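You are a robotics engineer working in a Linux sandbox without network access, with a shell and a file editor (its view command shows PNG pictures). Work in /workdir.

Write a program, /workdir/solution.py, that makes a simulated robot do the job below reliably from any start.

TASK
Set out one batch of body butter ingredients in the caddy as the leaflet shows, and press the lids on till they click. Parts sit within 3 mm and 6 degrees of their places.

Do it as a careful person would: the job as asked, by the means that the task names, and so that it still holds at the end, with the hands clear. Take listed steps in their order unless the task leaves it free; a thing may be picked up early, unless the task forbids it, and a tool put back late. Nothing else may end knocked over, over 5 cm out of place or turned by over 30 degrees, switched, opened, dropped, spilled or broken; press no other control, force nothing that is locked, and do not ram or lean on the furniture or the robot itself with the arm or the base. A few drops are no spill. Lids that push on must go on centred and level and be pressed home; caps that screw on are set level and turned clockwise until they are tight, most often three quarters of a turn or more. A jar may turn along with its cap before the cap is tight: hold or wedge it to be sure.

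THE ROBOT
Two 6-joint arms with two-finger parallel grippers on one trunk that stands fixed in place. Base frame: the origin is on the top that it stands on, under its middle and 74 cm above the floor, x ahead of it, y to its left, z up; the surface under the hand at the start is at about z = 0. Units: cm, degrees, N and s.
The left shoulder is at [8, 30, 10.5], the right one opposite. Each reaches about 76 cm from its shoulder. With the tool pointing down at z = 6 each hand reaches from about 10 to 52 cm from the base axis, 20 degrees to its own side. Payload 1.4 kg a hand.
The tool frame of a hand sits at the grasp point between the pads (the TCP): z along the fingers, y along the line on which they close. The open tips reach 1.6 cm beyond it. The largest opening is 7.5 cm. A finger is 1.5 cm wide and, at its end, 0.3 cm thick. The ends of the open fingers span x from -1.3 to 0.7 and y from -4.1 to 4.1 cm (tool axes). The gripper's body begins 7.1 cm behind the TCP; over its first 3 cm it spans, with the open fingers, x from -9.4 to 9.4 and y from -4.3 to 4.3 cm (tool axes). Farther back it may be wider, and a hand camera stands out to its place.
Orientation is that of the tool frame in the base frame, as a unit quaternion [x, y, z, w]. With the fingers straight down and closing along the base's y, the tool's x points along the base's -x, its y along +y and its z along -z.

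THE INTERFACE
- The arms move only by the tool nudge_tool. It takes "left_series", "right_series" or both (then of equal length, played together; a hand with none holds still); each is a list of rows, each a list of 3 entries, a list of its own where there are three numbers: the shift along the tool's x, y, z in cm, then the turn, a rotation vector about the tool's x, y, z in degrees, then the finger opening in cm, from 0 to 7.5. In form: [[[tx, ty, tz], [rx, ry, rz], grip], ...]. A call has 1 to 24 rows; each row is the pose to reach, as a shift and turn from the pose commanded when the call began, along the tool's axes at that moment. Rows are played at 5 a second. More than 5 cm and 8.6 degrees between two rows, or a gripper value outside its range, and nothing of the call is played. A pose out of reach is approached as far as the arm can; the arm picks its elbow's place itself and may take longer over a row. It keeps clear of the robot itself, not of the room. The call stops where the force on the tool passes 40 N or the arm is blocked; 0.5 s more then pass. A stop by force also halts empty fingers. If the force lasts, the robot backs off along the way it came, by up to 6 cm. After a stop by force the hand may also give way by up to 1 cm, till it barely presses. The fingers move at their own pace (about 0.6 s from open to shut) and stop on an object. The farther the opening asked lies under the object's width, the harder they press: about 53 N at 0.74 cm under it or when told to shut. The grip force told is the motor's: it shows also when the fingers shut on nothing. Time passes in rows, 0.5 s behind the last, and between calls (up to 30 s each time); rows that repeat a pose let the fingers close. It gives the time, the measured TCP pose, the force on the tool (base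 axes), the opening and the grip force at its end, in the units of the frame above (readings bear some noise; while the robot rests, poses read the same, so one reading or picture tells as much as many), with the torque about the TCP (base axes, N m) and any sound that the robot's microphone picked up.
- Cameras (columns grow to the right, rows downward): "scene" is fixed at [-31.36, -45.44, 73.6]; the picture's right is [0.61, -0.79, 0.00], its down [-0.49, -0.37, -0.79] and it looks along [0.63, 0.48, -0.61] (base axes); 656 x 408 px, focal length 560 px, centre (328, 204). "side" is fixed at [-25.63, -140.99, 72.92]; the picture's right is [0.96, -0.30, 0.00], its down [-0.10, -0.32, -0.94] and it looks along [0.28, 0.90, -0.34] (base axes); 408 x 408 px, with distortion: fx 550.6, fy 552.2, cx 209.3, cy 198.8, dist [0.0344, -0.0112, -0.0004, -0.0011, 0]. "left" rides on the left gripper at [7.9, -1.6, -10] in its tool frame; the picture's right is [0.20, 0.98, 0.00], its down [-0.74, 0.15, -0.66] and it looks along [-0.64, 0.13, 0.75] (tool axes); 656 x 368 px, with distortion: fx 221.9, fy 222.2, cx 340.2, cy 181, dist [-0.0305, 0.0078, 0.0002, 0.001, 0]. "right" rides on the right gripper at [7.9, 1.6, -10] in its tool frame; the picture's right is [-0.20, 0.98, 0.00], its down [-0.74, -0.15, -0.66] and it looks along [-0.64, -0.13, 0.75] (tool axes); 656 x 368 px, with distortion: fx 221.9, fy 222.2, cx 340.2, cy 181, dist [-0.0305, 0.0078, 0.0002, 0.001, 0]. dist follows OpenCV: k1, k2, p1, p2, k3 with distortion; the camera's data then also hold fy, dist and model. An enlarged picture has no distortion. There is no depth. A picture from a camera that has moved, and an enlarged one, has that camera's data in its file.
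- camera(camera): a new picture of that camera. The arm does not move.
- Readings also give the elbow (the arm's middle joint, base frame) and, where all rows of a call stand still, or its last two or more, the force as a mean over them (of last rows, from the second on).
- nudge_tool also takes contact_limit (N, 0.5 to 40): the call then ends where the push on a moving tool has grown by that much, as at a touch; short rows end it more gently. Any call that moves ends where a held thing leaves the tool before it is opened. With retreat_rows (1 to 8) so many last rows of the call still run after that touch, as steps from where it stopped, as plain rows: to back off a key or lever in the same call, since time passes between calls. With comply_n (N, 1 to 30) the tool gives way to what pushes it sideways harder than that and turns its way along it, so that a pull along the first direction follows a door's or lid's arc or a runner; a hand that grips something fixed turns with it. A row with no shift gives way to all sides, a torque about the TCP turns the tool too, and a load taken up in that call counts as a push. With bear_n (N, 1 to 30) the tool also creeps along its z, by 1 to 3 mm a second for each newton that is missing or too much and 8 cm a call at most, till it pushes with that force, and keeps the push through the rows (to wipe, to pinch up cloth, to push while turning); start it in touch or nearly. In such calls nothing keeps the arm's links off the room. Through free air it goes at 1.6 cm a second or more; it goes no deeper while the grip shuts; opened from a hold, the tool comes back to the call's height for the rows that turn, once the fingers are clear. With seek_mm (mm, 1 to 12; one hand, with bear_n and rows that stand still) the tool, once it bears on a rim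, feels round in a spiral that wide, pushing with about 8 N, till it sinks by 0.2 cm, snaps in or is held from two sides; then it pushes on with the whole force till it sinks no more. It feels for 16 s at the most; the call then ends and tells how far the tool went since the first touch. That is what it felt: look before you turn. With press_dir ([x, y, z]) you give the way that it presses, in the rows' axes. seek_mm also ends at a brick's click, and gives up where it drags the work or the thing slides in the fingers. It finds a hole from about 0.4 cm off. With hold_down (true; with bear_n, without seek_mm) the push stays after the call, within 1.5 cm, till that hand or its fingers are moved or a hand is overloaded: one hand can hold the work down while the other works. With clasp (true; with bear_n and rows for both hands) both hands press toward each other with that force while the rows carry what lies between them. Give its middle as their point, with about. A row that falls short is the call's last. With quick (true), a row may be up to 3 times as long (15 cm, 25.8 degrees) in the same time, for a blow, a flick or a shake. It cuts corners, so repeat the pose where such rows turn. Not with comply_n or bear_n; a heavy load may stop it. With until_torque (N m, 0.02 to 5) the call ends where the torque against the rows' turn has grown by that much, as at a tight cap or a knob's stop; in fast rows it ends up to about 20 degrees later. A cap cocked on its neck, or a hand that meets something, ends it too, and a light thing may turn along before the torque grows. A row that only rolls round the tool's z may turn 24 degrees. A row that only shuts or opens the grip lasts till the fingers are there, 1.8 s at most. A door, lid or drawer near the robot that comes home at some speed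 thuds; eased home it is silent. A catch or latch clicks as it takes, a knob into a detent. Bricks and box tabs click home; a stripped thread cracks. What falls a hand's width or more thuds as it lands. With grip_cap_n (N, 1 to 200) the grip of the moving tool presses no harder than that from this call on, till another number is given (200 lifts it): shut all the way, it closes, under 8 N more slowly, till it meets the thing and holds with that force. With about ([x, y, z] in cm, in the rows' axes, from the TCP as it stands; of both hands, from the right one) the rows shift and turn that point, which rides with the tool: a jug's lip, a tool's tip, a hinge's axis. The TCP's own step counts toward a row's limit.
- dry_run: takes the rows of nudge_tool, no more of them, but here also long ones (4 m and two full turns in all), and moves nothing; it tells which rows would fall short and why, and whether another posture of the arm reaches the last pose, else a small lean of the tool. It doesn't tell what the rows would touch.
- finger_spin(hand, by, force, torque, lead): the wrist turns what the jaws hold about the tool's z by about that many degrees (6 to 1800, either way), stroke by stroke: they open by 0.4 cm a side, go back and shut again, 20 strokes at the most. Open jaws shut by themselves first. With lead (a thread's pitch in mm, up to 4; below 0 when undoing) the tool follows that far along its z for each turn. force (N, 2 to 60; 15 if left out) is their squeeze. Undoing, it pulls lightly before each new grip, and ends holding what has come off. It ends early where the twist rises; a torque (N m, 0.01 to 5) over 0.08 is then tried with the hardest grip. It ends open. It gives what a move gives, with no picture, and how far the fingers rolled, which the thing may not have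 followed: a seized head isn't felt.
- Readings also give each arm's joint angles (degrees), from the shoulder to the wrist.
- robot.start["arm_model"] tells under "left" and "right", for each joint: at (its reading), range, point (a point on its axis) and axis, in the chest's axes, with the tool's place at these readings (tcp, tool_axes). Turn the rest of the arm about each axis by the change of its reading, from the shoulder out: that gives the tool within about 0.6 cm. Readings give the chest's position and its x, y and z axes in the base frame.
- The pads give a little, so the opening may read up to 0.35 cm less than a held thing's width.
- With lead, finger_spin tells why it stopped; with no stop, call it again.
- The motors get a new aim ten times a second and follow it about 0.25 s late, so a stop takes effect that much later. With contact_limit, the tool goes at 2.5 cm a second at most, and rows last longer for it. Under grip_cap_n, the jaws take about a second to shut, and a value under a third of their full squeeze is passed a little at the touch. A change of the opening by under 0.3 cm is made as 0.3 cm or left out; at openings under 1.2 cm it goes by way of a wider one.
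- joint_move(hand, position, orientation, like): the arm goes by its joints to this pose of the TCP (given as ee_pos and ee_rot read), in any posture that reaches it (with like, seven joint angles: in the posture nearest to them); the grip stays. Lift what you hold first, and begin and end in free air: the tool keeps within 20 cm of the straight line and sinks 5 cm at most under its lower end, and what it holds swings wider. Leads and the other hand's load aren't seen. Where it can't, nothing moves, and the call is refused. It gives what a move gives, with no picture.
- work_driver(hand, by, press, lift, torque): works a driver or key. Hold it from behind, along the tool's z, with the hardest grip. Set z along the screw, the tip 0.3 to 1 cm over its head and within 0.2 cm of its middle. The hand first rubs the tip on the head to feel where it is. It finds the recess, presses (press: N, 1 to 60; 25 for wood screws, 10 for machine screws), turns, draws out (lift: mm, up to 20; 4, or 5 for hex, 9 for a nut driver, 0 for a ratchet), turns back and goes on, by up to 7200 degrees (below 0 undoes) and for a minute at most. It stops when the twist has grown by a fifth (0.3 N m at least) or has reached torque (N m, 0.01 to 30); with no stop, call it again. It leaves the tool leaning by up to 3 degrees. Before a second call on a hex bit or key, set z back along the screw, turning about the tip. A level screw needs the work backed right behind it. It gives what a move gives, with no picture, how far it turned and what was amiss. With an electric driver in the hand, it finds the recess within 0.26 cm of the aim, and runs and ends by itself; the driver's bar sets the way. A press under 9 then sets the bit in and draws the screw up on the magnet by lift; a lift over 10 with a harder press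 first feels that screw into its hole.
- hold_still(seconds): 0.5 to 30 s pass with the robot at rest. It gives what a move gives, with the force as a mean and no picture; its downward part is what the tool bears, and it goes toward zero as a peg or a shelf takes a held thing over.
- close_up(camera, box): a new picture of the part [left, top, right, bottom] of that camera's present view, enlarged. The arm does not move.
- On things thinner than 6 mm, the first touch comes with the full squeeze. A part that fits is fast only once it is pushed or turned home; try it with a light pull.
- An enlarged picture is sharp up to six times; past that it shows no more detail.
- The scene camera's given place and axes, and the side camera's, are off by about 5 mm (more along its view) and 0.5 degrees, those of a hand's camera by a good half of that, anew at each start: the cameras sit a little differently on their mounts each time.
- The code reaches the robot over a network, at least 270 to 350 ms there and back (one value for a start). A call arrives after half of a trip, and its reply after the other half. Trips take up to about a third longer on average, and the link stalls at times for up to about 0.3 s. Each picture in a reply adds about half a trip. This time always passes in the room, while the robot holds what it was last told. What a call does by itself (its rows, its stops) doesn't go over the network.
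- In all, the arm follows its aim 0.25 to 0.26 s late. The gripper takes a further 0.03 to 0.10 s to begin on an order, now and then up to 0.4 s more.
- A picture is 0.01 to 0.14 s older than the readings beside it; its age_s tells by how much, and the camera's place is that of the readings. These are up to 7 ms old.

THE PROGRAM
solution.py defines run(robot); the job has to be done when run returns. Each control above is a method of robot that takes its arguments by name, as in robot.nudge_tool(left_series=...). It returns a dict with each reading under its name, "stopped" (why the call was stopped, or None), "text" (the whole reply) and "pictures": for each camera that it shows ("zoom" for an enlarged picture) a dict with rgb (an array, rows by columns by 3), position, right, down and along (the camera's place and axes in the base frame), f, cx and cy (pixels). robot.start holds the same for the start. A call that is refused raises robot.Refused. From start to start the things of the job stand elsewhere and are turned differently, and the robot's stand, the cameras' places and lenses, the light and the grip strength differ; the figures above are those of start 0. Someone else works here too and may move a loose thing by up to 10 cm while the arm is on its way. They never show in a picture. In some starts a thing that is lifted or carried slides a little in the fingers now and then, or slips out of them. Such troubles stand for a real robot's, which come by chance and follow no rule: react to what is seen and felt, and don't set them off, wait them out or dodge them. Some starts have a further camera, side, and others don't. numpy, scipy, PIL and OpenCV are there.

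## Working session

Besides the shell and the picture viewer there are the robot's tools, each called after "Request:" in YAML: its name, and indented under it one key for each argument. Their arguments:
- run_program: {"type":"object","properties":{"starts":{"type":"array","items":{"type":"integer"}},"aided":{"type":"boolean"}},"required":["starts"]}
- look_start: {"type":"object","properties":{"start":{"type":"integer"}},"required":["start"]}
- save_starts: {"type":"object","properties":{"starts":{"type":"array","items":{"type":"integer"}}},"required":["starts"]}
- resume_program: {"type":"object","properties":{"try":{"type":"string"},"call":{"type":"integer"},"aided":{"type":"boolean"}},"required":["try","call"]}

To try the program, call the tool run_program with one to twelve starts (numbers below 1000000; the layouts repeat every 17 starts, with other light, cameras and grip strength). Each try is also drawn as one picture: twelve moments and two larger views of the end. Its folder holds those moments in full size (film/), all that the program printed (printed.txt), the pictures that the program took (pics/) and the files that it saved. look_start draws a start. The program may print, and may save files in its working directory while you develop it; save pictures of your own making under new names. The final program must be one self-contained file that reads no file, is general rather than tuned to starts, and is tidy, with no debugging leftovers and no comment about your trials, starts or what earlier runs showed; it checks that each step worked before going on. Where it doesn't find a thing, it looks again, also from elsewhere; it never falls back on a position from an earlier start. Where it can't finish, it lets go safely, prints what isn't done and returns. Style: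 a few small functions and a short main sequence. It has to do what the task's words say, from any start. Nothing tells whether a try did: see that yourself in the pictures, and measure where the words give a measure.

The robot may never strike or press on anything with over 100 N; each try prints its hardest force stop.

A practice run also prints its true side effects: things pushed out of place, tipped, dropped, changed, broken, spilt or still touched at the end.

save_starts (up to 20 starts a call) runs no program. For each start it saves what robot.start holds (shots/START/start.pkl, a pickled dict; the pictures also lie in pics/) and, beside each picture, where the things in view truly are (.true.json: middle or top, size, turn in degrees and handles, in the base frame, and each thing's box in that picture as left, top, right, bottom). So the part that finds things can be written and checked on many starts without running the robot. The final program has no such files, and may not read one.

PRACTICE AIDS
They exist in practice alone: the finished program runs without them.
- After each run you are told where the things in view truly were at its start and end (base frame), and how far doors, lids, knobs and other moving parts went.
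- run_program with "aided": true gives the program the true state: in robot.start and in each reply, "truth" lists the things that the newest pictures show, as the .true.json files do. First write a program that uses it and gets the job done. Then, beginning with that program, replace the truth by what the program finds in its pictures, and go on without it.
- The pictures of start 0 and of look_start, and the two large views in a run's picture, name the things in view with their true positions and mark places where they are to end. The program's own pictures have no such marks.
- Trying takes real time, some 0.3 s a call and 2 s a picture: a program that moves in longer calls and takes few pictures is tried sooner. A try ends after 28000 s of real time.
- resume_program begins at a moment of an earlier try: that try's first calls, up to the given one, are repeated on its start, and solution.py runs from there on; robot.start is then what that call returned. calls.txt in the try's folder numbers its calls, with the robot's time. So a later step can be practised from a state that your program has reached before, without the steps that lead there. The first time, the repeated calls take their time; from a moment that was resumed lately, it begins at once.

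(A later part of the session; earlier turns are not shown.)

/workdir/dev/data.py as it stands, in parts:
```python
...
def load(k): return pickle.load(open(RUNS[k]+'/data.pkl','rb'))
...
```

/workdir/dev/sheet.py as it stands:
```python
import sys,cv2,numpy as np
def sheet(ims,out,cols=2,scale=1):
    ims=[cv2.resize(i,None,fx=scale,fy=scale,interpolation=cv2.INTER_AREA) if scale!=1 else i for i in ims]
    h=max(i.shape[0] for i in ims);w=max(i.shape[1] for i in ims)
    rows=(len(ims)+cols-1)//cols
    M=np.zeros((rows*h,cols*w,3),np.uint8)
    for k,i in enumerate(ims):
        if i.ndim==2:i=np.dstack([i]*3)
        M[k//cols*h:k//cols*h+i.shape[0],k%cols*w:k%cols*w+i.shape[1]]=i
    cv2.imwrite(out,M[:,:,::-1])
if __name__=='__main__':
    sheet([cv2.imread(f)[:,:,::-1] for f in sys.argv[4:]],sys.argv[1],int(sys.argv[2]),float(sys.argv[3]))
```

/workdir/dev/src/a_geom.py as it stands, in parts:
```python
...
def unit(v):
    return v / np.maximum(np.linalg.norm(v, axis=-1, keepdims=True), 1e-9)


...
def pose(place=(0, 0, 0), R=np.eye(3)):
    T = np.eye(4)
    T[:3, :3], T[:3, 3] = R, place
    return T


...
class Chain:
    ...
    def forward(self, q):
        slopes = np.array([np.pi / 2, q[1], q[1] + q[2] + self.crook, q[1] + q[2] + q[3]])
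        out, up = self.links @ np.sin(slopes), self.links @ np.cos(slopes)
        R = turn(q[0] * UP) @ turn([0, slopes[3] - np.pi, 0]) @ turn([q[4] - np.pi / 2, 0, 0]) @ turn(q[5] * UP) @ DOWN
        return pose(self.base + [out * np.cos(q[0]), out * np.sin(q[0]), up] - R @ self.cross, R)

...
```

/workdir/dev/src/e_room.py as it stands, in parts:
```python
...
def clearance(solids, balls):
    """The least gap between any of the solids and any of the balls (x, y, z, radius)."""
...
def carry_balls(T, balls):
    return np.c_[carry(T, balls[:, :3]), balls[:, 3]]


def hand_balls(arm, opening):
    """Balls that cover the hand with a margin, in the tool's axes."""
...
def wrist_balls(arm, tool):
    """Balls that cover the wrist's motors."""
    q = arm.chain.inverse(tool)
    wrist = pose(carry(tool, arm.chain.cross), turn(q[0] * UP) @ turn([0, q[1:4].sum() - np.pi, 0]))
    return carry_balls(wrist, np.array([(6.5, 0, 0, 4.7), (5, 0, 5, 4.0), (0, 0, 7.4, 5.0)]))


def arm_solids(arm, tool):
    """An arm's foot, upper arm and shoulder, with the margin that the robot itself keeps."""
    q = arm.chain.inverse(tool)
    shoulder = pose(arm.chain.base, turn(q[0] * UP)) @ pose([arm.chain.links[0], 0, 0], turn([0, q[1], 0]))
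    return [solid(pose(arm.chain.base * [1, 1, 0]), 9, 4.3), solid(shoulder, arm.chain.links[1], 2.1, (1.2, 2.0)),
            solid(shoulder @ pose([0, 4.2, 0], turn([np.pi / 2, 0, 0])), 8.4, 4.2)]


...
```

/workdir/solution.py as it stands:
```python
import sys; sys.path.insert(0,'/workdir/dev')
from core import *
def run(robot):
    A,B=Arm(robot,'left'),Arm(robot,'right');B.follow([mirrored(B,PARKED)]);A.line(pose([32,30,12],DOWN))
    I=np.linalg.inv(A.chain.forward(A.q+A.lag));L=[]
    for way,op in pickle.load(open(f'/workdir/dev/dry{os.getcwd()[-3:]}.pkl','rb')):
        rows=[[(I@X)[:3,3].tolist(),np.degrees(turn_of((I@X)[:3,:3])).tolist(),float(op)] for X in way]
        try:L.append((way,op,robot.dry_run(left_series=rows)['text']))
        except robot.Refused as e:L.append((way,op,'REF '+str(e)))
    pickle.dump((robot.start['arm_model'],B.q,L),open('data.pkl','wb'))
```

Request:
run_program:
  starts: [153,154,155,156]
  aided: true

```text
start 153: the program ran to its end; ended at 174 s after 452 calls; force stops 0; side effects: none; picture: runs/017_start153/film.png
truly, at the start (base frame, cm): ingredient caddy middle [35.6, 19.0, 2.3], turned -90.0 degrees; small glass pot middle [45.2, -1.4, 2.9], turned -88.0 degrees; small glass pot middle [33.6, -0.5, 2.9], turned -90.0 degrees; small glass pot middle [9.7, -8.3, 1.9], turned -28.0 degrees; beeswax disc middle [38.1, 45.8, 1.8], turned 1.0 degrees; shea butter disc middle [44.1, 39.0, 1.8], turned -90.0 degrees; shea butter disc middle [28.9, 51.3, 1.8], turned -21.0 degrees; coconut oil disc middle [16.8, 41.8, 1.8], turned 47.0 degrees; coconut oil disc middle [31.9, 44.5, 1.8], turned -113.0 degrees; lavender vial middle [18.4, 5.9, 4.5], turned -25.0 degrees; tea tree vial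 middle [24.7, 19.4, 4.5], turned -176.0 degrees; pot lid middle [43.6, -13.9, 1.7], turned -103.0 degrees; pot lid middle [33.6, -9.3, 1.7], turned -90.0 degrees; pot lid middle [25.5, -0.5, 1.7], turned -29.0 degrees; cocoa butter disc middle [36.6, 39.0, 1.8], turned -90.0 degrees; guest towel middle [29.6, -30.3, 1.9], its own corners [[24.0, -19.4, 0.3], [22.4, -33.2, 1.9], [18.6, -41.2, 0.7], [31.4, -20.6, 5.0]], 33% lying open
truly, at the end (base frame, cm): ingredient caddy middle [35.6, 19.0, 2.3], turned -90.0 degrees; small glass pot middle [45.2, -1.4, 2.9], turned -88.0 degrees; small glass pot middle [33.6, -0.5, 2.9], turned -90.0 degrees; small glass pot middle [9.7, -8.3, 1.9], turned -28.0 degrees; beeswax disc middle [38.1, 45.8, 1.8], turned 1.0 degrees; shea butter disc middle [44.1, 39.0, 1.8], turned -90.0 degrees; shea butter disc middle [28.9, 51.3, 1.8], turned -21.0 degrees; coconut oil disc middle [16.8, 41.8, 1.8], turned 47.0 degrees; coconut oil disc middle [31.9, 44.5, 1.8], turned -113.0 degrees; lavender vial middle [18.4, 5.9, 4.5], turned -25.0 degrees; tea tree vial middle [24.7, 19.4, 4.5], turned -176.0 degrees; pot lid middle [43.6, -13.9, 1.7], turned -103.0 degrees; pot lid middle [33.6, -9.3, 1.7], turned -90.0 degrees; pot lid middle [25.5, -0.5, 1.7], turned -29.0 degrees; clove vial middle [21.6, 27.5, 4.5], turned -90.0 degrees; cocoa butter disc middle [36.6, 39.0, 1.8], turned -90.0 degrees

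start 154: the program ran to its end; ended at 150 s after 452 calls; force stops 0; side effects: none; picture: runs/017_start154/film.png
truly, at the start (base frame, cm): ingredient caddy middle [35.6, -1.0, 2.3], turned -90.0 degrees; small glass pot middle [42.6, -20.5, 2.9], turned -90.0 degrees; small glass pot middle [33.6, -20.5, 2.9], turned -90.0 degrees; small glass pot middle [15.7, -22.5, 2.7], turned 86.0 degrees; beeswax disc middle [29.0, 16.2, 1.8], turned -139.0 degrees; shea butter disc middle [44.1, 19.0, 1.8], turned -90.0 degrees; shea butter disc middle [29.1, 26.5, 1.8], turned -90.0 degrees; coconut oil disc middle [15.4, 18.6, 1.4], turned -114.0 degrees; coconut oil disc middle [36.7, 28.1, 1.8], turned 22.0 degrees; lavender vial middle [17.2, -12.8, 4.5], turned -122.0 degrees; tea tree vial middle [25.3, 0.0, 4.5], turned 124.0 degrees; pot lid middle [49.0, -31.0, 1.5], turned 13.0 degrees; pot lid middle [39.3, -31.1, 1.7], turned -58.0 degrees; pot lid middle [24.5, -31.2, 1.7], turned -111.0 degrees; cocoa butter disc middle [44.1, 26.5, 1.8], turned -90.0 degrees; cocoa butter disc middle [36.6, 19.0, 1.8], turned -90.0 degrees
truly, at the end (base frame, cm): ingredient caddy middle [35.6, -1.0, 2.3], turned -90.0 degrees; small glass pot middle [42.6, -20.5, 2.9], turned -90.0 degrees; small glass pot middle [33.6, -20.5, 2.9], turned -90.0 degrees; small glass pot middle [15.7, -22.5, 2.7], turned 86.0 degrees; beeswax disc middle [29.0, 16.2, 1.8], turned -139.0 degrees; shea butter disc middle [44.1, 19.0, 1.8], turned -90.0 degrees; shea butter disc middle [29.1, 26.5, 1.8], turned -90.0 degrees; coconut oil disc middle [15.4, 18.6, 1.4], turned -114.0 degrees; coconut oil disc middle [36.7, 28.1, 1.8], turned 22.0 degrees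; lavender vial middle [17.2, -12.8, 4.5], turned -122.0 degrees; tea tree vial middle [25.3, 0.0, 4.5], turned 124.0 degrees; pot lid middle [49.0, -31.0, 1.5], turned 13.0 degrees; pot lid middle [39.3, -31.1, 1.7], turned -58.0 degrees; pot lid middle [24.5, -31.2, 1.7], turned -111.0 degrees; cocoa butter disc middle [36.6, 19.0, 1.8], turned -90.0 degrees; cocoa butter disc middle [44.1, 26.5, 1.8], turned -90.0 degrees

start 155: the program ran to its end; ended at 152 s after 452 calls; force stops 0; side effects: none; picture: runs/017_start155/film.png
truly, at the start (base frame, cm): ingredient caddy middle [35.6, -1.0, 2.3], turned -90.0 degrees; small glass pot middle [42.6, -20.5, 2.9], turned -90.0 degrees; small glass pot middle [33.6, -20.5, 2.9], turned -90.0 degrees; small glass pot middle [10.1, -17.8, 1.9], turned 91.0 degrees; beeswax disc middle [28.6, 20.5, 1.8], turned 83.0 degrees; shea butter disc middle [43.2, 19.3, 1.8], turned 33.0 degrees; shea butter disc middle [30.3, 27.9, 1.8], turned -101.0 degrees; coconut oil disc middle [10.4, 13.0, 0.8], turned 42.0 degrees; coconut oil disc middle [36.6, 26.5, 1.8], turned -90.0 degrees; lavender vial middle [24.0, -12.6, 4.5], turned -32.0 degrees; tea tree vial middle [10.7, -9.7, 3.5], turned 57.0 degrees; pot lid middle [48.2, -33.6, 1.3], turned 124.0 degrees; pot lid middle [33.6, -29.3, 1.7], turned -90.0 degrees; pot lid middle [26.3, -33.7, 1.7], turned -79.0 degrees; cocoa butter disc middle [44.1, 26.5, 1.8], turned -90.0 degrees; cocoa butter disc middle [36.6, 19.0, 1.8], turned -90.0 degrees
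truly, at the end (base frame, cm): ingredient caddy middle [35.6, -1.0, 2.3], turned -90.0 degrees; small glass pot middle [42.6, -20.5, 2.9], turned -90.0 degrees; small glass pot middle [33.6, -20.5, 2.9], turned -90.0 degrees; small glass pot middle [10.1, -17.8, 1.9], turned 91.0 degrees; beeswax disc middle [28.6, 20.5, 1.8], turned 83.0 degrees; shea butter disc middle [43.2, 19.3, 1.8], turned 33.0 degrees; shea butter disc middle [30.3, 27.9, 1.8], turned -101.0 degrees; coconut oil disc middle [36.6, 26.5, 1.8], turned -90.0 degrees; lavender vial middle [24.0, -12.6, 4.5], turned -32.0 degrees; tea tree vial middle [10.7, -9.7, 3.5], turned 57.0 degrees; pot lid middle [48.2, -33.6, 1.3], turned 124.0 degrees; pot lid middle [33.6, -29.3, 1.7], turned -90.0 degrees; pot lid middle [26.3, -33.7, 1.7], turned -79.0 degrees; cocoa butter disc middle [36.6, 19.0, 1.8], turned -90.0 degrees; cocoa butter disc middle [44.1, 26.5, 1.8], turned -90.0 degrees; guest towel middle [29.6, -50.3, 1.9], its own corners [[24.0, -39.4, 0.3], [22.4, -53.2, 1.9], [18.6, -61.2, 0.7], [31.4, -40.6, 5.0]], 33% lying open

start 156: the program ran to its end; ended at 155 s after 452 calls; force stops 0; side effects: none; picture: runs/017_start156/film.png
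truly, at the start (base frame, cm): ingredient caddy middle [36.8, 1.4, 2.3], turned 92.0 degrees; small glass pot middle [42.6, -20.5, 2.9], turned -90.0 degrees; small glass pot middle [34.3, -18.2, 2.9], turned 23.0 degrees; small glass pot middle [24.4, -33.2, 2.9], turned 16.0 degrees; beeswax disc middle [36.2, 32.8, 1.4], turned -177.0 degrees; shea butter disc middle [41.9, 18.4, 1.8], turned 107.0 degrees; shea butter disc middle [29.9, 32.5, 1.6], turned 91.0 degrees; coconut oil disc middle [18.3, 21.8, 1.8], turned 30.0 degrees; coconut oil disc middle [29.0, 22.2, 1.8], turned 26.0 degrees; lavender vial middle [17.6, -11.8, 4.5], turned 126.0 degrees; tea tree vial middle [23.0, -2.1, 4.5], turned -13.0 degrees; pot lid middle [44.7, -27.6, 1.7], turned -178.0 degrees; pot lid middle [35.5, -29.3, 1.7], turned 150.0 degrees; pot lid middle [17.4, -22.0, 1.7], turned -42.0 degrees; cocoa butter disc middle [44.1, 26.5, 1.8], turned -90.0 degrees; cocoa butter disc middle [36.6, 19.0, 1.8], turned -90.0 degrees
truly, at the end (base frame, cm): ingredient caddy middle [36.8, 1.4, 2.3], turned 92.0 degrees; small glass pot middle [42.6, -20.5, 2.9], turned -90.0 degrees; small glass pot middle [34.3, -18.2, 2.9], turned 23.0 degrees; small glass pot middle [24.4, -33.2, 2.9], turned 16.0 degrees; beeswax disc middle [36.2, 32.8, 1.4], turned -177.0 degrees; shea butter disc middle [41.9, 18.4, 1.8], turned 107.0 degrees; shea butter disc middle [29.9, 32.5, 1.6], turned 91.0 degrees; coconut oil disc middle [18.3, 21.8, 1.8], turned 30.0 degrees; coconut oil disc middle [29.0, 22.2, 1.8], turned 26.0 degrees; lavender vial middle [17.6, -11.8, 4.5], turned 126.0 degrees; tea tree vial middle [23.0, -2.1, 4.5], turned -13.0 degrees; pot lid middle [44.7, -27.6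, 1.7], turned -178.0 degrees; pot lid middle [35.5, -29.3, 1.7], turned 150.0 degrees; pot lid middle [17.4, -22.0, 1.7], turned -42.0 degrees; cocoa butter disc middle [36.6, 19.0, 1.8], turned -90.0 degrees; cocoa butter disc middle [44.1, 26.5, 1.8], turned -90.0 degrees
```

```bash
cd /workdir/dev; cat > dfit.py <<'E'
from core import *
import types,re,collections
st=pickle.load(open('/workdir/shots/0/start.pkl','rb'));A,B=[Arm(types.SimpleNamespace(start=st),s) for s in('left','right')]
D=[];C=collections.Counter()
for f in sorted(glob.glob('/workdir/runs/017*/data.pkl')):
    m,qB,L=pickle.load(open(f,'rb'))
    for i,(way,op,t) in enumerate(L):
        r=re.findall(r'row (\d+): ([^;]*); short by ([\d.]+) cm and ([\d.]+)',t)
        if not r:C[t[:30]]+=1;D.append((way[-1],op,'free',i%3<2));continue
        row,why,s,a=r[0];C[row,why]+=1
        if int(row)==8 and 'meet' in why:
            d=unit(way[-2][:3,3]-way[-1][:3,3]);D.append((pose(d*float(s))@way[-1],op,why,i%3<2))
parked=B.forward(qB)
if __name__=='__main__':
    print(C)
    S=np.array(arm_solids(B,parked)+TRUNK);G=collections.defaultdict(list)
    for T,op,why,own in D:
        b=carry_balls(T,hand_balls(A,op));w=np.vstack([b,wrist_balls(A,T)])
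        g=[clearance(x[None],b) for x in arm_solids(A,T)]+[clearance(x[None],w) for x in S];k=int(np.argmin(g))
        sol=(arm_solids(A,T)+list(S))[k];bi=int(np.argmin([clearance(sol[None],x[None]) for x in (b if k<3 else w)]))
        part='finger' if bi<56 else 'body' if bi<65 else 'cyl' if bi<68 else 'bracket' if bi<70 else 'cam' if bi==70 else 'wrist'
        G[why[-9:],k,part].append(g[k])
    for k in sorted(G):print(k,len(G[k]),np.percentile(G[k],[0,10,50,90,100]))
E
python dfit.py
```

```text
Counter({('8', "the arm would meet the robot's body"): 1491, ('8', 'the arm would meet the other arm'): 122, ('7', "the arm would meet the robot's body"): 94, ('6', "the arm would meet the robot's body"): 45, ('6', 'joint 6 at its end (1 is at the shoulder)'): 24, ('3', "the arm would meet the robot's body"): 9, 'every row is in reach': 8, ('4', "the arm would meet the robot's body"): 2, ('6', 'joint 4, 6 at its end (1 is at the shoulder)'): 1, ('5', "the arm would meet the robot's body"): 1, ('8', 'joint 1 at its end (1 is at the shoulder)'): 1, ('6', 'joint 4 at its end (1 is at the shoulder)'): 1, ('5', 'joint 6 at its end (1 is at the shoulder)'): 1})
('free', 7, 'cam') 5 [-2.3  -2.29 -2.27 -2.21 -2.2 ]
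('free', 7, 'wrist') 1 [-2.34 -2.34 -2.34 -2.34 -2.34]
('free', 8, 'wrist') 2 [-2.62 -2.6  -2.52 -2.44 -2.42]
("ot's body", 0, 'cam') 1 [0.34 0.34 0.34 0.34 0.34]
("ot's body", 0, 'finger') 6 [-0.26 -0.19  0.    1.12  1.68]
("ot's body", 1, 'cam') 467 [-1.65 -0.85  0.11  1.85  3.74]
("ot's body", 2, 'body') 103 [-0.41  0.44  1.54  3.25  4.  ]
("ot's body", 2, 'bracket') 30 [-1.3  -1.01 -0.45  0.8   1.04]
("ot's body", 2, 'cam') 208 [-2.04 -1.45 -0.07  1.13  3.37]
("ot's body", 2, 'cyl') 2 [-0.4  -0.32 -0.01  0.31  0.39]
("ot's body", 2, 'finger') 257 [-0.5   0.05  0.98  2.97  3.95]
("ot's body", 3, 'finger') 1 [3.51 3.51 3.51 3.51 3.51]
("ot's body", 4, 'cam') 2 [0.46 0.61 1.17 1.74 1.88]
("ot's body", 4, 'finger') 8 [-0.5  -0.45  0.71  2.75  3.21]
("ot's body", 4, 'wrist') 46 [-1.26 -0.43  1.78  2.98  3.3 ]
("ot's body", 5, 'finger') 16 [0.4  0.95 2.13 2.78 3.22]
("ot's body", 6, 'body') 9 [-0.58 -0.49  0.18  1.57  1.84]
("ot's body", 6, 'cam') 33 [-1.53 -0.89 -0.47  0.01  0.4 ]
("ot's body", 6, 'finger') 32 [-0.3  -0.25  0.37  1.26  1.82]
("ot's body", 6, 'wrist') 1 [-1.25 -1.25 -1.25 -1.25 -1.25]
("ot's body", 7, 'body') 38 [-1.65 -1.36 -0.58  0.89  1.76]
("ot's body", 7, 'cam') 71 [-2.25 -1.98 -1.41 -0.81  2.18]
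("ot's body", 7, 'cyl') 3 [-0.18 -0.18 -0.15 -0.1  -0.09]
("ot's body", 7, 'finger') 37 [-0.5  -0.5  -0.14  0.37  0.61]
("ot's body", 7, 'wrist') 6 [-2.39 -1.7   0.58  2.31  2.56]
("ot's body", 8, 'body') 9 [-1.12 -0.86 -0.56 -0.41 -0.26]
("ot's body", 8, 'bracket') 1 [-1.58 -1.58 -1.58 -1.58 -1.58]
("ot's body", 8, 'cam') 76 [-1.99 -1.4  -0.71 -0.46 -0.3 ]
("ot's body", 8, 'cyl') 2 [-0.48 -0.46 -0.36 -0.26 -0.24]
("ot's body", 8, 'finger') 5 [-0.5  -0.5  -0.5  -0.42 -0.37]
("ot's body", 8, 'wrist') 21 [-2.11 -1.94 -1.38 -0.64  0.63]
('other arm', 3, 'finger') 1 [2.03 2.03 2.03 2.03 2.03]
('other arm', 4, 'body') 2 [-1.03 -0.81  0.06  0.92  1.14]
('other arm', 4, 'cam') 2 [-0.79 -0.76 -0.67 -0.57 -0.54]
('other arm', 4, 'finger') 13 [-0.5  -0.46  0.18  0.81  1.52]
('other arm', 4, 'wrist') 89 [-2.2  -1.76 -1.28  0.94  2.51]
('other arm', 5, 'cam') 2 [-0.95 -0.9  -0.7  -0.5  -0.45]
('other arm', 5, 'finger') 13 [-0.36 -0.24  0.44  1.43  2.01]
```

```bash
cd /workdir/dev; python - <<'E'
from dfit import *
X=[]
for f in sorted(glob.glob('/workdir/runs/017*/data.pkl')):
    m,qB,L=pickle.load(open(f,'rb'))
    for i,(way,op,t) in enumerate(L):
        r=re.findall(r'row (\d+): ([^;]*); short by ([\d.]+) cm and ([\d.]+)',t)
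        if r and r[0][0]=='8':X.append((round(np.linalg.norm(way[-1][:3,3]-way[-2][:3,3])),float(r[0][2]),float(r[0][3])))
X=np.array(X)
for l in(6,7,8,10):print(l,sorted(collections.Counter(X[X[:,0]==l,1]).items()))
print(np.percentile(X[:,2],[50,90,100]))
print(st['arm_model']['left'])
E
python -c "import torch" ; python -c "import jax"; python -c "import numba"; python -c "import mujoco"; python -c "import matplotlib"
```

```text
6 [(np.float64(0.5), 2), (np.float64(0.6), 5), (np.float64(0.7), 1), (np.float64(0.8), 4), (np.float64(0.9), 5), (np.float64(1.0), 5), (np.float64(1.1), 5), (np.float64(1.2), 1), (np.float64(1.3), 5), (np.float64(1.4), 7), (np.float64(1.5), 8), (np.float64(1.6), 4), (np.float64(1.7), 4), (np.float64(1.8), 3), (np.float64(1.9), 4), (np.float64(2.0), 8), (np.float64(2.1), 6), (np.float64(2.2), 5), (np.float64(2.3), 4), (np.float64(2.4), 1), (np.float64(2.5), 1), (np.float64(2.6), 3), (np.float64(2.7), 3), (np.float64(2.8), 2), (np.float64(2.9), 3), (np.float64(3.0), 3), (np.float64(3.1), 3), (np.float64(3.2), 3), (np.float64(3.4), 2), (np.float64(3.5), 2), (np.float64(3.6), 2), (np.float64(3.7), 1), (np.float64(3.8), 1), (np.float64(4.0), 1), (np.float64(4.3), 1), (np.float64(4.4), 1), (np.float64(4.6), 1), (np.float64(4.8), 1), (np.float64(5.1), 1), (np.float64(5.2), 1), (np.float64(5.3), 2), (np.float64(5.5), 1), (np.float64(5.6), 1), (np.float64(5.7), 1), (np.float64(6.0), 1), (np.float64(6.1), 1)]
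7 [(np.float64(0.4), 2), (np.float64(0.6), 1), (np.float64(0.7), 3), (np.float64(0.8), 1), (np.float64(0.9), 1), (np.float64(1.0), 1), (np.float64(1.1), 1), (np.float64(1.2), 4), (np.float64(1.3), 7), (np.float64(1.4), 6), (np.float64(1.5), 3), (np.float64(1.6), 15), (np.float64(1.7), 3), (np.float64(1.8), 9), (np.float64(1.9), 9), (np.float64(2.0), 6), (np.float64(2.1), 4), (np.float64(2.2), 3), (np.float64(2.3), 8), (np.float64(2.4), 10), (np.float64(2.5), 9), (np.float64(2.6), 6), (np.float64(2.7), 11), (np.float64(2.8), 10), (np.float64(2.9), 10), (np.float64(3.0), 2), (np.float64(3.1), 4), (np.float64(3.2), 4), (np.float64(3.3), 3), (np.float64(3.4), 17), (np.float64(3.5), 7), (np.float64(3.6), 8), (np.float64(3.7), 3), (np.float64(3.8), 7), (np.float64(3.9), 8), (np.float64(4.0), 2), (np.float64(4.1), 6), (np.float64(4.2), 2), (np.float64(4.4), 4), (np.float64(4.5), 1), (np.float64(4.7), 4), (np.float64(4.8), 1), (np.float64(4.9), 2), (np.float64(5.0), 2), (np.float64(5.2), 1), (np.float64(5.3), 1), (np.float64(5.4), 1), (np.float64(5.5), 2), (np.float64(5.6), 1), (np.float64(5.7), 4), (np.float64(5.8), 2), (np.float64(5.9), 2), (np.float64(6.1), 2), (np.float64(6.2), 2), (np.float64(6.3), 1), (np.float64(6.4), 2), (np.float64(6.7), 2), (np.float64(6.8), 1), (np.float64(7.0), 1), (np.float64(7.2), 1)]
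8 [(np.float64(0.5), 1), (np.float64(0.6), 2), (np.float64(0.7), 1), (np.float64(0.8), 1), (np.float64(0.9), 2), (np.float64(1.0), 1), (np.float64(1.2), 4), (np.float64(1.3), 2), (np.float64(1.4), 1), (np.float64(1.5), 5), (np.float64(1.6), 1), (np.float64(1.7), 6), (np.float64(1.8), 7), (np.float64(1.9), 8), (np.float64(2.0), 6), (np.float64(2.1), 2), (np.float64(2.2), 6), (np.float64(2.3), 6), (np.float64(2.4), 8), (np.float64(2.5), 4), (np.float64(2.6), 7), (np.float64(2.7), 6), (np.float64(2.8), 7), (np.float64(2.9), 7), (np.float64(3.0), 6), (np.float64(3.1), 12), (np.float64(3.2), 5), (np.float64(3.3), 14), (np.float64(3.4), 11), (np.float64(3.5), 11), (np.float64(3.6), 13), (np.float64(3.7), 6), (np.float64(3.8), 13), (np.float64(3.9), 10), (np.float64(4.0), 6), (np.float64(4.1), 13), (np.float64(4.2), 4), (np.float64(4.3), 8), (np.float64(4.4), 10), (np.float64(4.5), 17), (np.float64(4.6), 6), (np.float64(4.7), 3), (np.float64(4.8), 6), (np.float64(4.9), 7), (np.float64(5.0), 6), (np.float64(5.1), 5), (np.float64(5.2), 6), (np.float64(5.3), 6), (np.float64(5.4), 3), (np.float64(5.5), 1), (np.float64(5.6), 2), (np.float64(5.7), 3), (np.float64(5.8), 1), (np.float64(5.9), 1), (np.float64(6.0), 4), (np.float64(6.1), 1), (np.float64(6.2), 4), (np.float64(6.3), 5), (np.float64(6.4), 2), (np.float64(6.5), 1), (np.float64(6.7), 3), (np.float64(6.8), 1), (np.float64(7.0), 2), (np.float64(7.1), 2), (np.float64(7.2), 1), (np.float64(7.3), 2), (np.float64(7.4), 2), (np.float64(7.5), 1), (np.float64(7.7), 1), (np.float64(7.8), 1), (np.float64(8.1), 2), (np.float64(8.2), 1), (np.float64(8.3), 1)]
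10 [(np.float64(0.8), 1), (np.float64(0.9), 1), (np.float64(1.1), 1), (np.float64(1.2), 1), (np.float64(1.4), 1), (np.float64(1.5), 1), (np.float64(1.7), 1), (np.float64(1.9), 1), (np.float64(2.0), 1), (np.float64(2.4), 1), (np.float64(2.7), 1), (np.float64(2.9), 4), (np.float64(3.0), 1), (np.float64(3.1), 2), (np.float64(3.2), 3), (np.float64(3.3), 2), (np.float64(3.5), 3), (np.float64(3.6), 5), (np.float64(3.7), 3), (np.float64(3.8), 4), (np.float64(3.9), 2), (np.float64(4.0), 3), (np.float64(4.1), 2), (np.float64(4.2), 6), (np.float64(4.3), 2), (np.float64(4.4), 3), (np.float64(4.5), 1), (np.float64(4.6), 6), (np.float64(4.7), 2), (np.float64(4.8), 4), (np.float64(4.9), 3), (np.float64(5.0), 3), (np.float64(5.1), 3), (np.float64(5.2), 3), (np.float64(5.3), 4), (np.float64(5.6), 5), (np.float64(5.7), 1), (np.float64(5.8), 4), (np.float64(5.9), 2), (np.float64(6.1), 2), (np.float64(6.3), 3), (np.float64(6.4), 5), (np.float64(6.5), 2), (np.float64(6.6), 2), (np.float64(6.7), 2), (np.float64(6.8), 2), (np.float64(6.9), 6), (np.float64(7.0), 1), (np.float64(7.1), 7), (np.float64(7.2), 11), (np.float64(7.3), 4), (np.float64(7.4), 1), (np.float64(7.5), 8), (np.float64(7.6), 2), (np.float64(7.7), 3), (np.float64(7.8), 1), (np.float64(7.9), 4), (np.float64(8.0), 4), (np.float64(8.1), 5), (np.float64(8.2), 3), (np.float64(8.3), 4), (np.float64(8.4), 5), (np.float64(8.5), 2), (np.float64(8.6), 4), (np.float64(8.7), 1), (np.float64(8.8), 2), (np.float64(8.9), 1), (np.float64(9.0), 1), (np.float64(9.1), 2), (np.float64(9.2), 2), (np.float64(9.3), 1), (np.float64(9.5), 2), (np.float64(9.6), 3), (np.float64(9.8), 1), (np.float64(10.0), 1), (np.float64(10.1), 1), (np.float64(10.2), 1)]
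[0. 0. 1.]
{'at': [0.48, 25.37, 0.0, 74.69, 80.54, 89.67, 0.55], 'range': [[-148.0, 173.0], [-88.0, 118.0], [0.0, 0.0], [2.0, 175.0], [-88.0, 88.0], [2.0, 178.0], [-118.0, 118.0]], 'point': [[6.0, 30.0, -4.09], [8.0, 29.98, 0.0], [8.0, 29.98, 0.0], [19.31, 29.89, 23.86], [44.48, 29.67, 25.49], [48.35, 29.64, 18.05], [44.37, 29.66, 14.56]], 'axis': [[0.0, 0.0, -1.0], [0.0084, 1.0, 0.0], [0.0, 0.0, 0.0], [0.0084, 1.0, 0.0], [0.0084, 1.0, 0.0], [0.9999, -0.0084, -0.0104], [0.0105, 0.0056, 0.9999]], 'slides': [False, False, False, False, False, False, False], 'tcp': [39.83, 29.58, 1.5], 'tool_axes': [[-0.9999, -0.0011, 0.0105], [-0.0012, 1.0, -0.0056], [-0.0105, -0.0056, -0.9999]]}Traceback (most recent call last):
  File "<string>", line 1, in <module>
    import torch
ModuleNotFoundError: No module named 'torch'
Traceback (most recent call last):
  File "<string>", line 1, in <module>
    import jax
ModuleNotFoundError: No module named 'jax'
Traceback (most recent call last):
  File "<string>", line 1, in <module>
    import numba
ModuleNotFoundError: No module named 'numba'
Traceback (most recent call last):
  File "<string>", line 1, in <module>
    import matplotlib
ModuleNotFoundError: No module named 'matplotlib'
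```

```bash
cd /workdir/dev; ls -la . src; wc -l src/*; cat build.py; cat hooks.py
```

```text
.:
total 5056
drwxr-xr-x 5 agent agent    4096 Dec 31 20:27 .
drwxr-xr-x 8 agent agent    4096 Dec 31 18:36 ..
drwxr-xr-x 2 agent agent    4096 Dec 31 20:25 __pycache__
-rw-r--r-- 1 agent agent     263 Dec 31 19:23 build.py
-rw-r--r-- 1 agent agent 2592128 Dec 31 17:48 cadmed.npy
-rw-r--r-- 1 agent agent   13087 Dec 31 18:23 cal.pkl
-rw-r--r-- 1 agent agent    2913 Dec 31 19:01 core.py
-rw-r--r-- 1 agent agent     862 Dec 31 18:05 data.py
-rw-r--r-- 1 agent agent    1387 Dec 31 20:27 dfit.py
-rw-r--r-- 1 agent agent    1827 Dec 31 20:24 dry.py
-rw-r--r-- 1 agent agent  587455 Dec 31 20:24 dry153.pkl
-rw-r--r-- 1 agent agent  587455 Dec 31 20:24 dry154.pkl
-rw-r--r-- 1 agent agent  587455 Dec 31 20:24 dry155.pkl
-rw-r--r-- 1 agent agent  587455 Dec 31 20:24 dry156.pkl
-rw-r--r-- 1 agent agent     160 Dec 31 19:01 ed.py
-rw-r--r-- 1 agent agent   32310 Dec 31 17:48 err.pkl
-rw-r--r-- 1 agent agent    4968 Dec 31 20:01 hooks.py
-rw-r--r-- 1 agent agent   64545 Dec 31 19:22 k1.pkl
-rw-r--r-- 1 agent agent    3662 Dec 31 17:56 lib.py
-rw-r--r-- 1 agent agent    1583 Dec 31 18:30 mock.py
-rw-r--r-- 1 agent agent     564 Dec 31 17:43 mont.py
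drwxr-xr-x 3 agent agent    4096 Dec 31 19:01 old
-rw-r--r-- 1 agent agent    5630 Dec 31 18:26 room.pkl
-rw-r--r-- 1 agent agent     726 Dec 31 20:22 runlib.py
-rw-r--r-- 1 agent agent     621 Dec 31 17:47 sheet.py
drwxr-xr-x 2 agent agent    4096 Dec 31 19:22 src
-rw-r--r-- 1 agent agent     785 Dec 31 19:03 t1.py
-rw-r--r-- 1 agent agent     832 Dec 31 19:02 t2.py
-rw-r--r-- 1 agent agent    1760 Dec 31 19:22 t3.py
-rw-r--r-- 1 agent agent     385 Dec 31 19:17 t4.py
-rw-r--r-- 1 agent agent    1408 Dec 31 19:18 t5.py
-rwxr-xr-x 1 agent agent     221 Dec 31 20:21 tr.sh
-rw-r--r-- 1 agent agent    2079 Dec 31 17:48 vis.py

src:
total 76
drwxr-xr-x 2 agent agent  4096 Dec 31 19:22 .
drwxr-xr-x 5 agent agent  4096 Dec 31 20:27 ..
-rw-r--r-- 1 agent agent  3641 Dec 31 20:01 a_geom.py
-rw-r--r-- 1 agent agent  5271 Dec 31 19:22 b_arm.py
-rw-r--r-- 1 agent agent 10253 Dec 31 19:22 c_view.py
-rw-r--r-- 1 agent agent  2499 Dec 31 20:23 d_calib.py
-rw-r--r-- 1 agent agent  6313 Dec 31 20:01 e_room.py
-rw-r--r-- 1 agent agent  7254 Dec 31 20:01 f_parts.py
-rw-r--r-- 1 agent agent  8147 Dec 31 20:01 g_plan.py
-rw-r--r-- 1 agent agent  2082 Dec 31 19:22 h_survey.py
-rw-r--r-- 1 agent agent  7556 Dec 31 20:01 i_skills.py
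-rw-r--r-- 1 agent agent  2303 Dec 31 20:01 j_main.py
   91 src/a_geom.py
  103 src/b_arm.py
  197 src/c_view.py
   41 src/d_calib.py
  118 src/e_room.py
  121 src/f_parts.py
  163 src/g_plan.py
   46 src/h_survey.py
  188 src/i_skills.py
   52 src/j_main.py
 1120 total
import glob,sys
s='\n\n'.join(open(f).read() for f in sorted(glob.glob('/workdir/dev/src/*.py')))
if 'final' not in sys.argv:s+=open('/workdir/dev/hooks.py').read()
open('/workdir/solution.py','w').write(s);compile(s,'s','exec');print(len(s.split('\n')),'lines')


# ---- dev hooks
import pickle, traceback, time
np.set_printoptions(suppress=True, linewidth=220, precision=2)
_LOG = open("log.txt", "w", buffering=1); _REC = []; _S = dict(n=0, reply={}, truth=[], t=0)
_NAMES={'small glass pot':'pot','pot lid':'lid','beeswax disc':'beeswax','shea butter disc':'shea butter','coconut oil disc':'coconut oil','cocoa butter disc':'cocoa butter','lavender vial':'lavender','tea tree vial':'tea tree','clove vial':'clove'}
def log(*a): print(f"[{_S['n']} {_S['t']:.0f}s]", *a, file=_LOG)
class _Proxy:
    def __init__(s, r): s.r = r; s.start = r.start; s.Refused = r.Refused
    def __getattr__(s, k):
        def f(**kw):
            _S["n"] += 1
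            try: rep = getattr(s.r, k)(**kw)
            except s.Refused as e: log("REFUSED", k, e); raise
            _S["t"] = rep.get("time_s", _S["t"]); _S["reply"] = rep
            if rep.get("truth") is not None: _S["truth"] = rep["truth"]
            odd = [l for l in rep.get("text", "").split("\n") if l.startswith("heard") or "short" in l]
            if rep.get("stopped") or odd or "bear_n" in kw:
                side = "left" if "left_series" in kw else "right"
                log("  !", k, {a: b for a, b in kw.items() if "series" not in a}, "stopped:", (rep.get("stopped") or "").replace("the force on the tool changed by as much as was asked; the commanded pose now lies on the row's line, as far along as the tool got", "touch"), odd, rep.get(side + "_force"), rep.get(side + "_ee_pos"), rep.get(side + "_opening"))
            return rep
        return f
_view0 = Arm.view
def _view(self, picture, q, opening, margin=0.012):
    v = _view0(self, picture, q, opening, margin)
    v.rec = dict(n=picture.get("n"), f=picture["f"], cx=picture["cx"], cy=picture["cy"], T=v.T, gain=self.gain, tool=self.forward(q), opening=opening, side=self.side, truth=picture.get("truth"))
    _S["view"] = v.rec
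    return v
Arm.view = _view
_snap0 = Arm.snap
def _snap(self, *a):
    s = _snap0(self, *a); s[0]["n"] = _S["n"]; s[0]["truth"] = _S["truth"]; return s
Arm.snap = _snap
def _err(p):
    T = [t for t in _S["truth"] if _NAMES.get(t["name"]) == p.kind]
    if not T: return ""
    t = min(T, key=lambda t: np.linalg.norm(p.middle - t["centre"])); return f"err {p.middle - t['centre']} tilt {angle(p.T[:3,2],UP):.0f}/{t.get('tilt')}"
_sight0 = sight
def sight(arm, part, spread, *a):
    p = _sight0(arm, part, spread, *a); who = traceback.extract_stack()[-2].name
    _REC.append(dict(what=who, view=_S["view"], kind=part.kind, T0=part.T, spread=spread, T=p.T, score=p.score))
    log(f"   sight/{who} {p.kind} {p.score:.2f}", p.middle, "moved", p.middle - part.middle, f"{angle(p.T[:3,2],part.T[:3,2]):.0f}deg", _err(p)); return p
_fit0 = fit
def fit(view, outline, T, *a):
    r = _fit0(view, outline, T, *a); who = traceback.extract_stack()[-2].name
    if who != "find_caddy":
        _REC.append(dict(what="caddy", view=view.rec, T0=T, T=r[0], score=r[1]))
        log(f"   caddy share {r[1]:.2f} seen {r[2]:.2f}", r[0][:3, 3], f"yaw {np.degrees(yaw_of(r[0])):.1f} tilt {angle(r[0][:3,2],UP):.1f}")
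    return r
_fp0 = find_parts
def find_parts(room, views):
    P = _fp0(room, views)
    _REC.append(dict(what="survey", views=[v.rec for v in views], caddy=room.caddy, board=room.board, leaflet=room.leaflet, seated=[(p.kind, p.T) for p in room.seated], parts=[(p.kind, p.T, p.score) for p in P], arms=[(a.offsets, a.shift, a.camera, a.gain) for a in room.arms]))
    log("survey caddy", room.caddy[:2, 3], "; ".join(f"{p.kind} {p.score:.2f} {p.middle.round(1)} {angle(p.T[:3,2],UP):.0f}" for p in P)); return P
_np0 = next_plan
def next_plan(room, goals):
    p = _np0(room, goals)
    if p.arm: log(f"PLAN {p.part.kind} {p.part.middle} {p.arm.side} lean {p.lean} cost {p.cost:.1f} ->", p.goal.middle if p.goal else ("spot", p.spot.middle, p.spot.T[:3, 2]))
    return p
_check0 = check
def check(c, m):
    if not c: log("TROUBLE", m)
    _check0(c, m)
def _trace(name):
    f = globals()[name]
    def g(*a, **k):
        r = f(*a, **k); arm = next(x for x in a if isinstance(x, Arm))
        log(f"  {name} done", arm.tool[:3, 3], "open", arm.opening, r if isinstance(r, (float, bool)) else ""); return r
    globals()[name] = g
for _n in ("lower", "pick", "align", "insert", "let_go", "press"): _trace(_n)
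_play0 = Arm.play
def _play(self, joints, grip=None, **o):
    q, lag = self.q, self.lag; r = _play0(self, joints, grip, **o)
    _REC.append(dict(what="play", n=_S["n"], side=self.side, q0=q, lag0=lag, joints=np.array(joints), q=self.q, lag=self.lag, o=o, stopped=r["stopped"], force=r[self.side + "_force"], who=[f.name for f in traceback.extract_stack()][-6:-1]))
    return r
Arm.play = _play
_run0 = run
def run(robot):
    t = time.time()
    try: _run0(_Proxy(robot))
    except Exception: log(traceback.format_exc()); raise
    finally: pickle.dump(_REC, open("rec.pkl", "wb")); log(f"END real {time.time()-t:.0f}s cpu {time.process_time():.0f}s")
```

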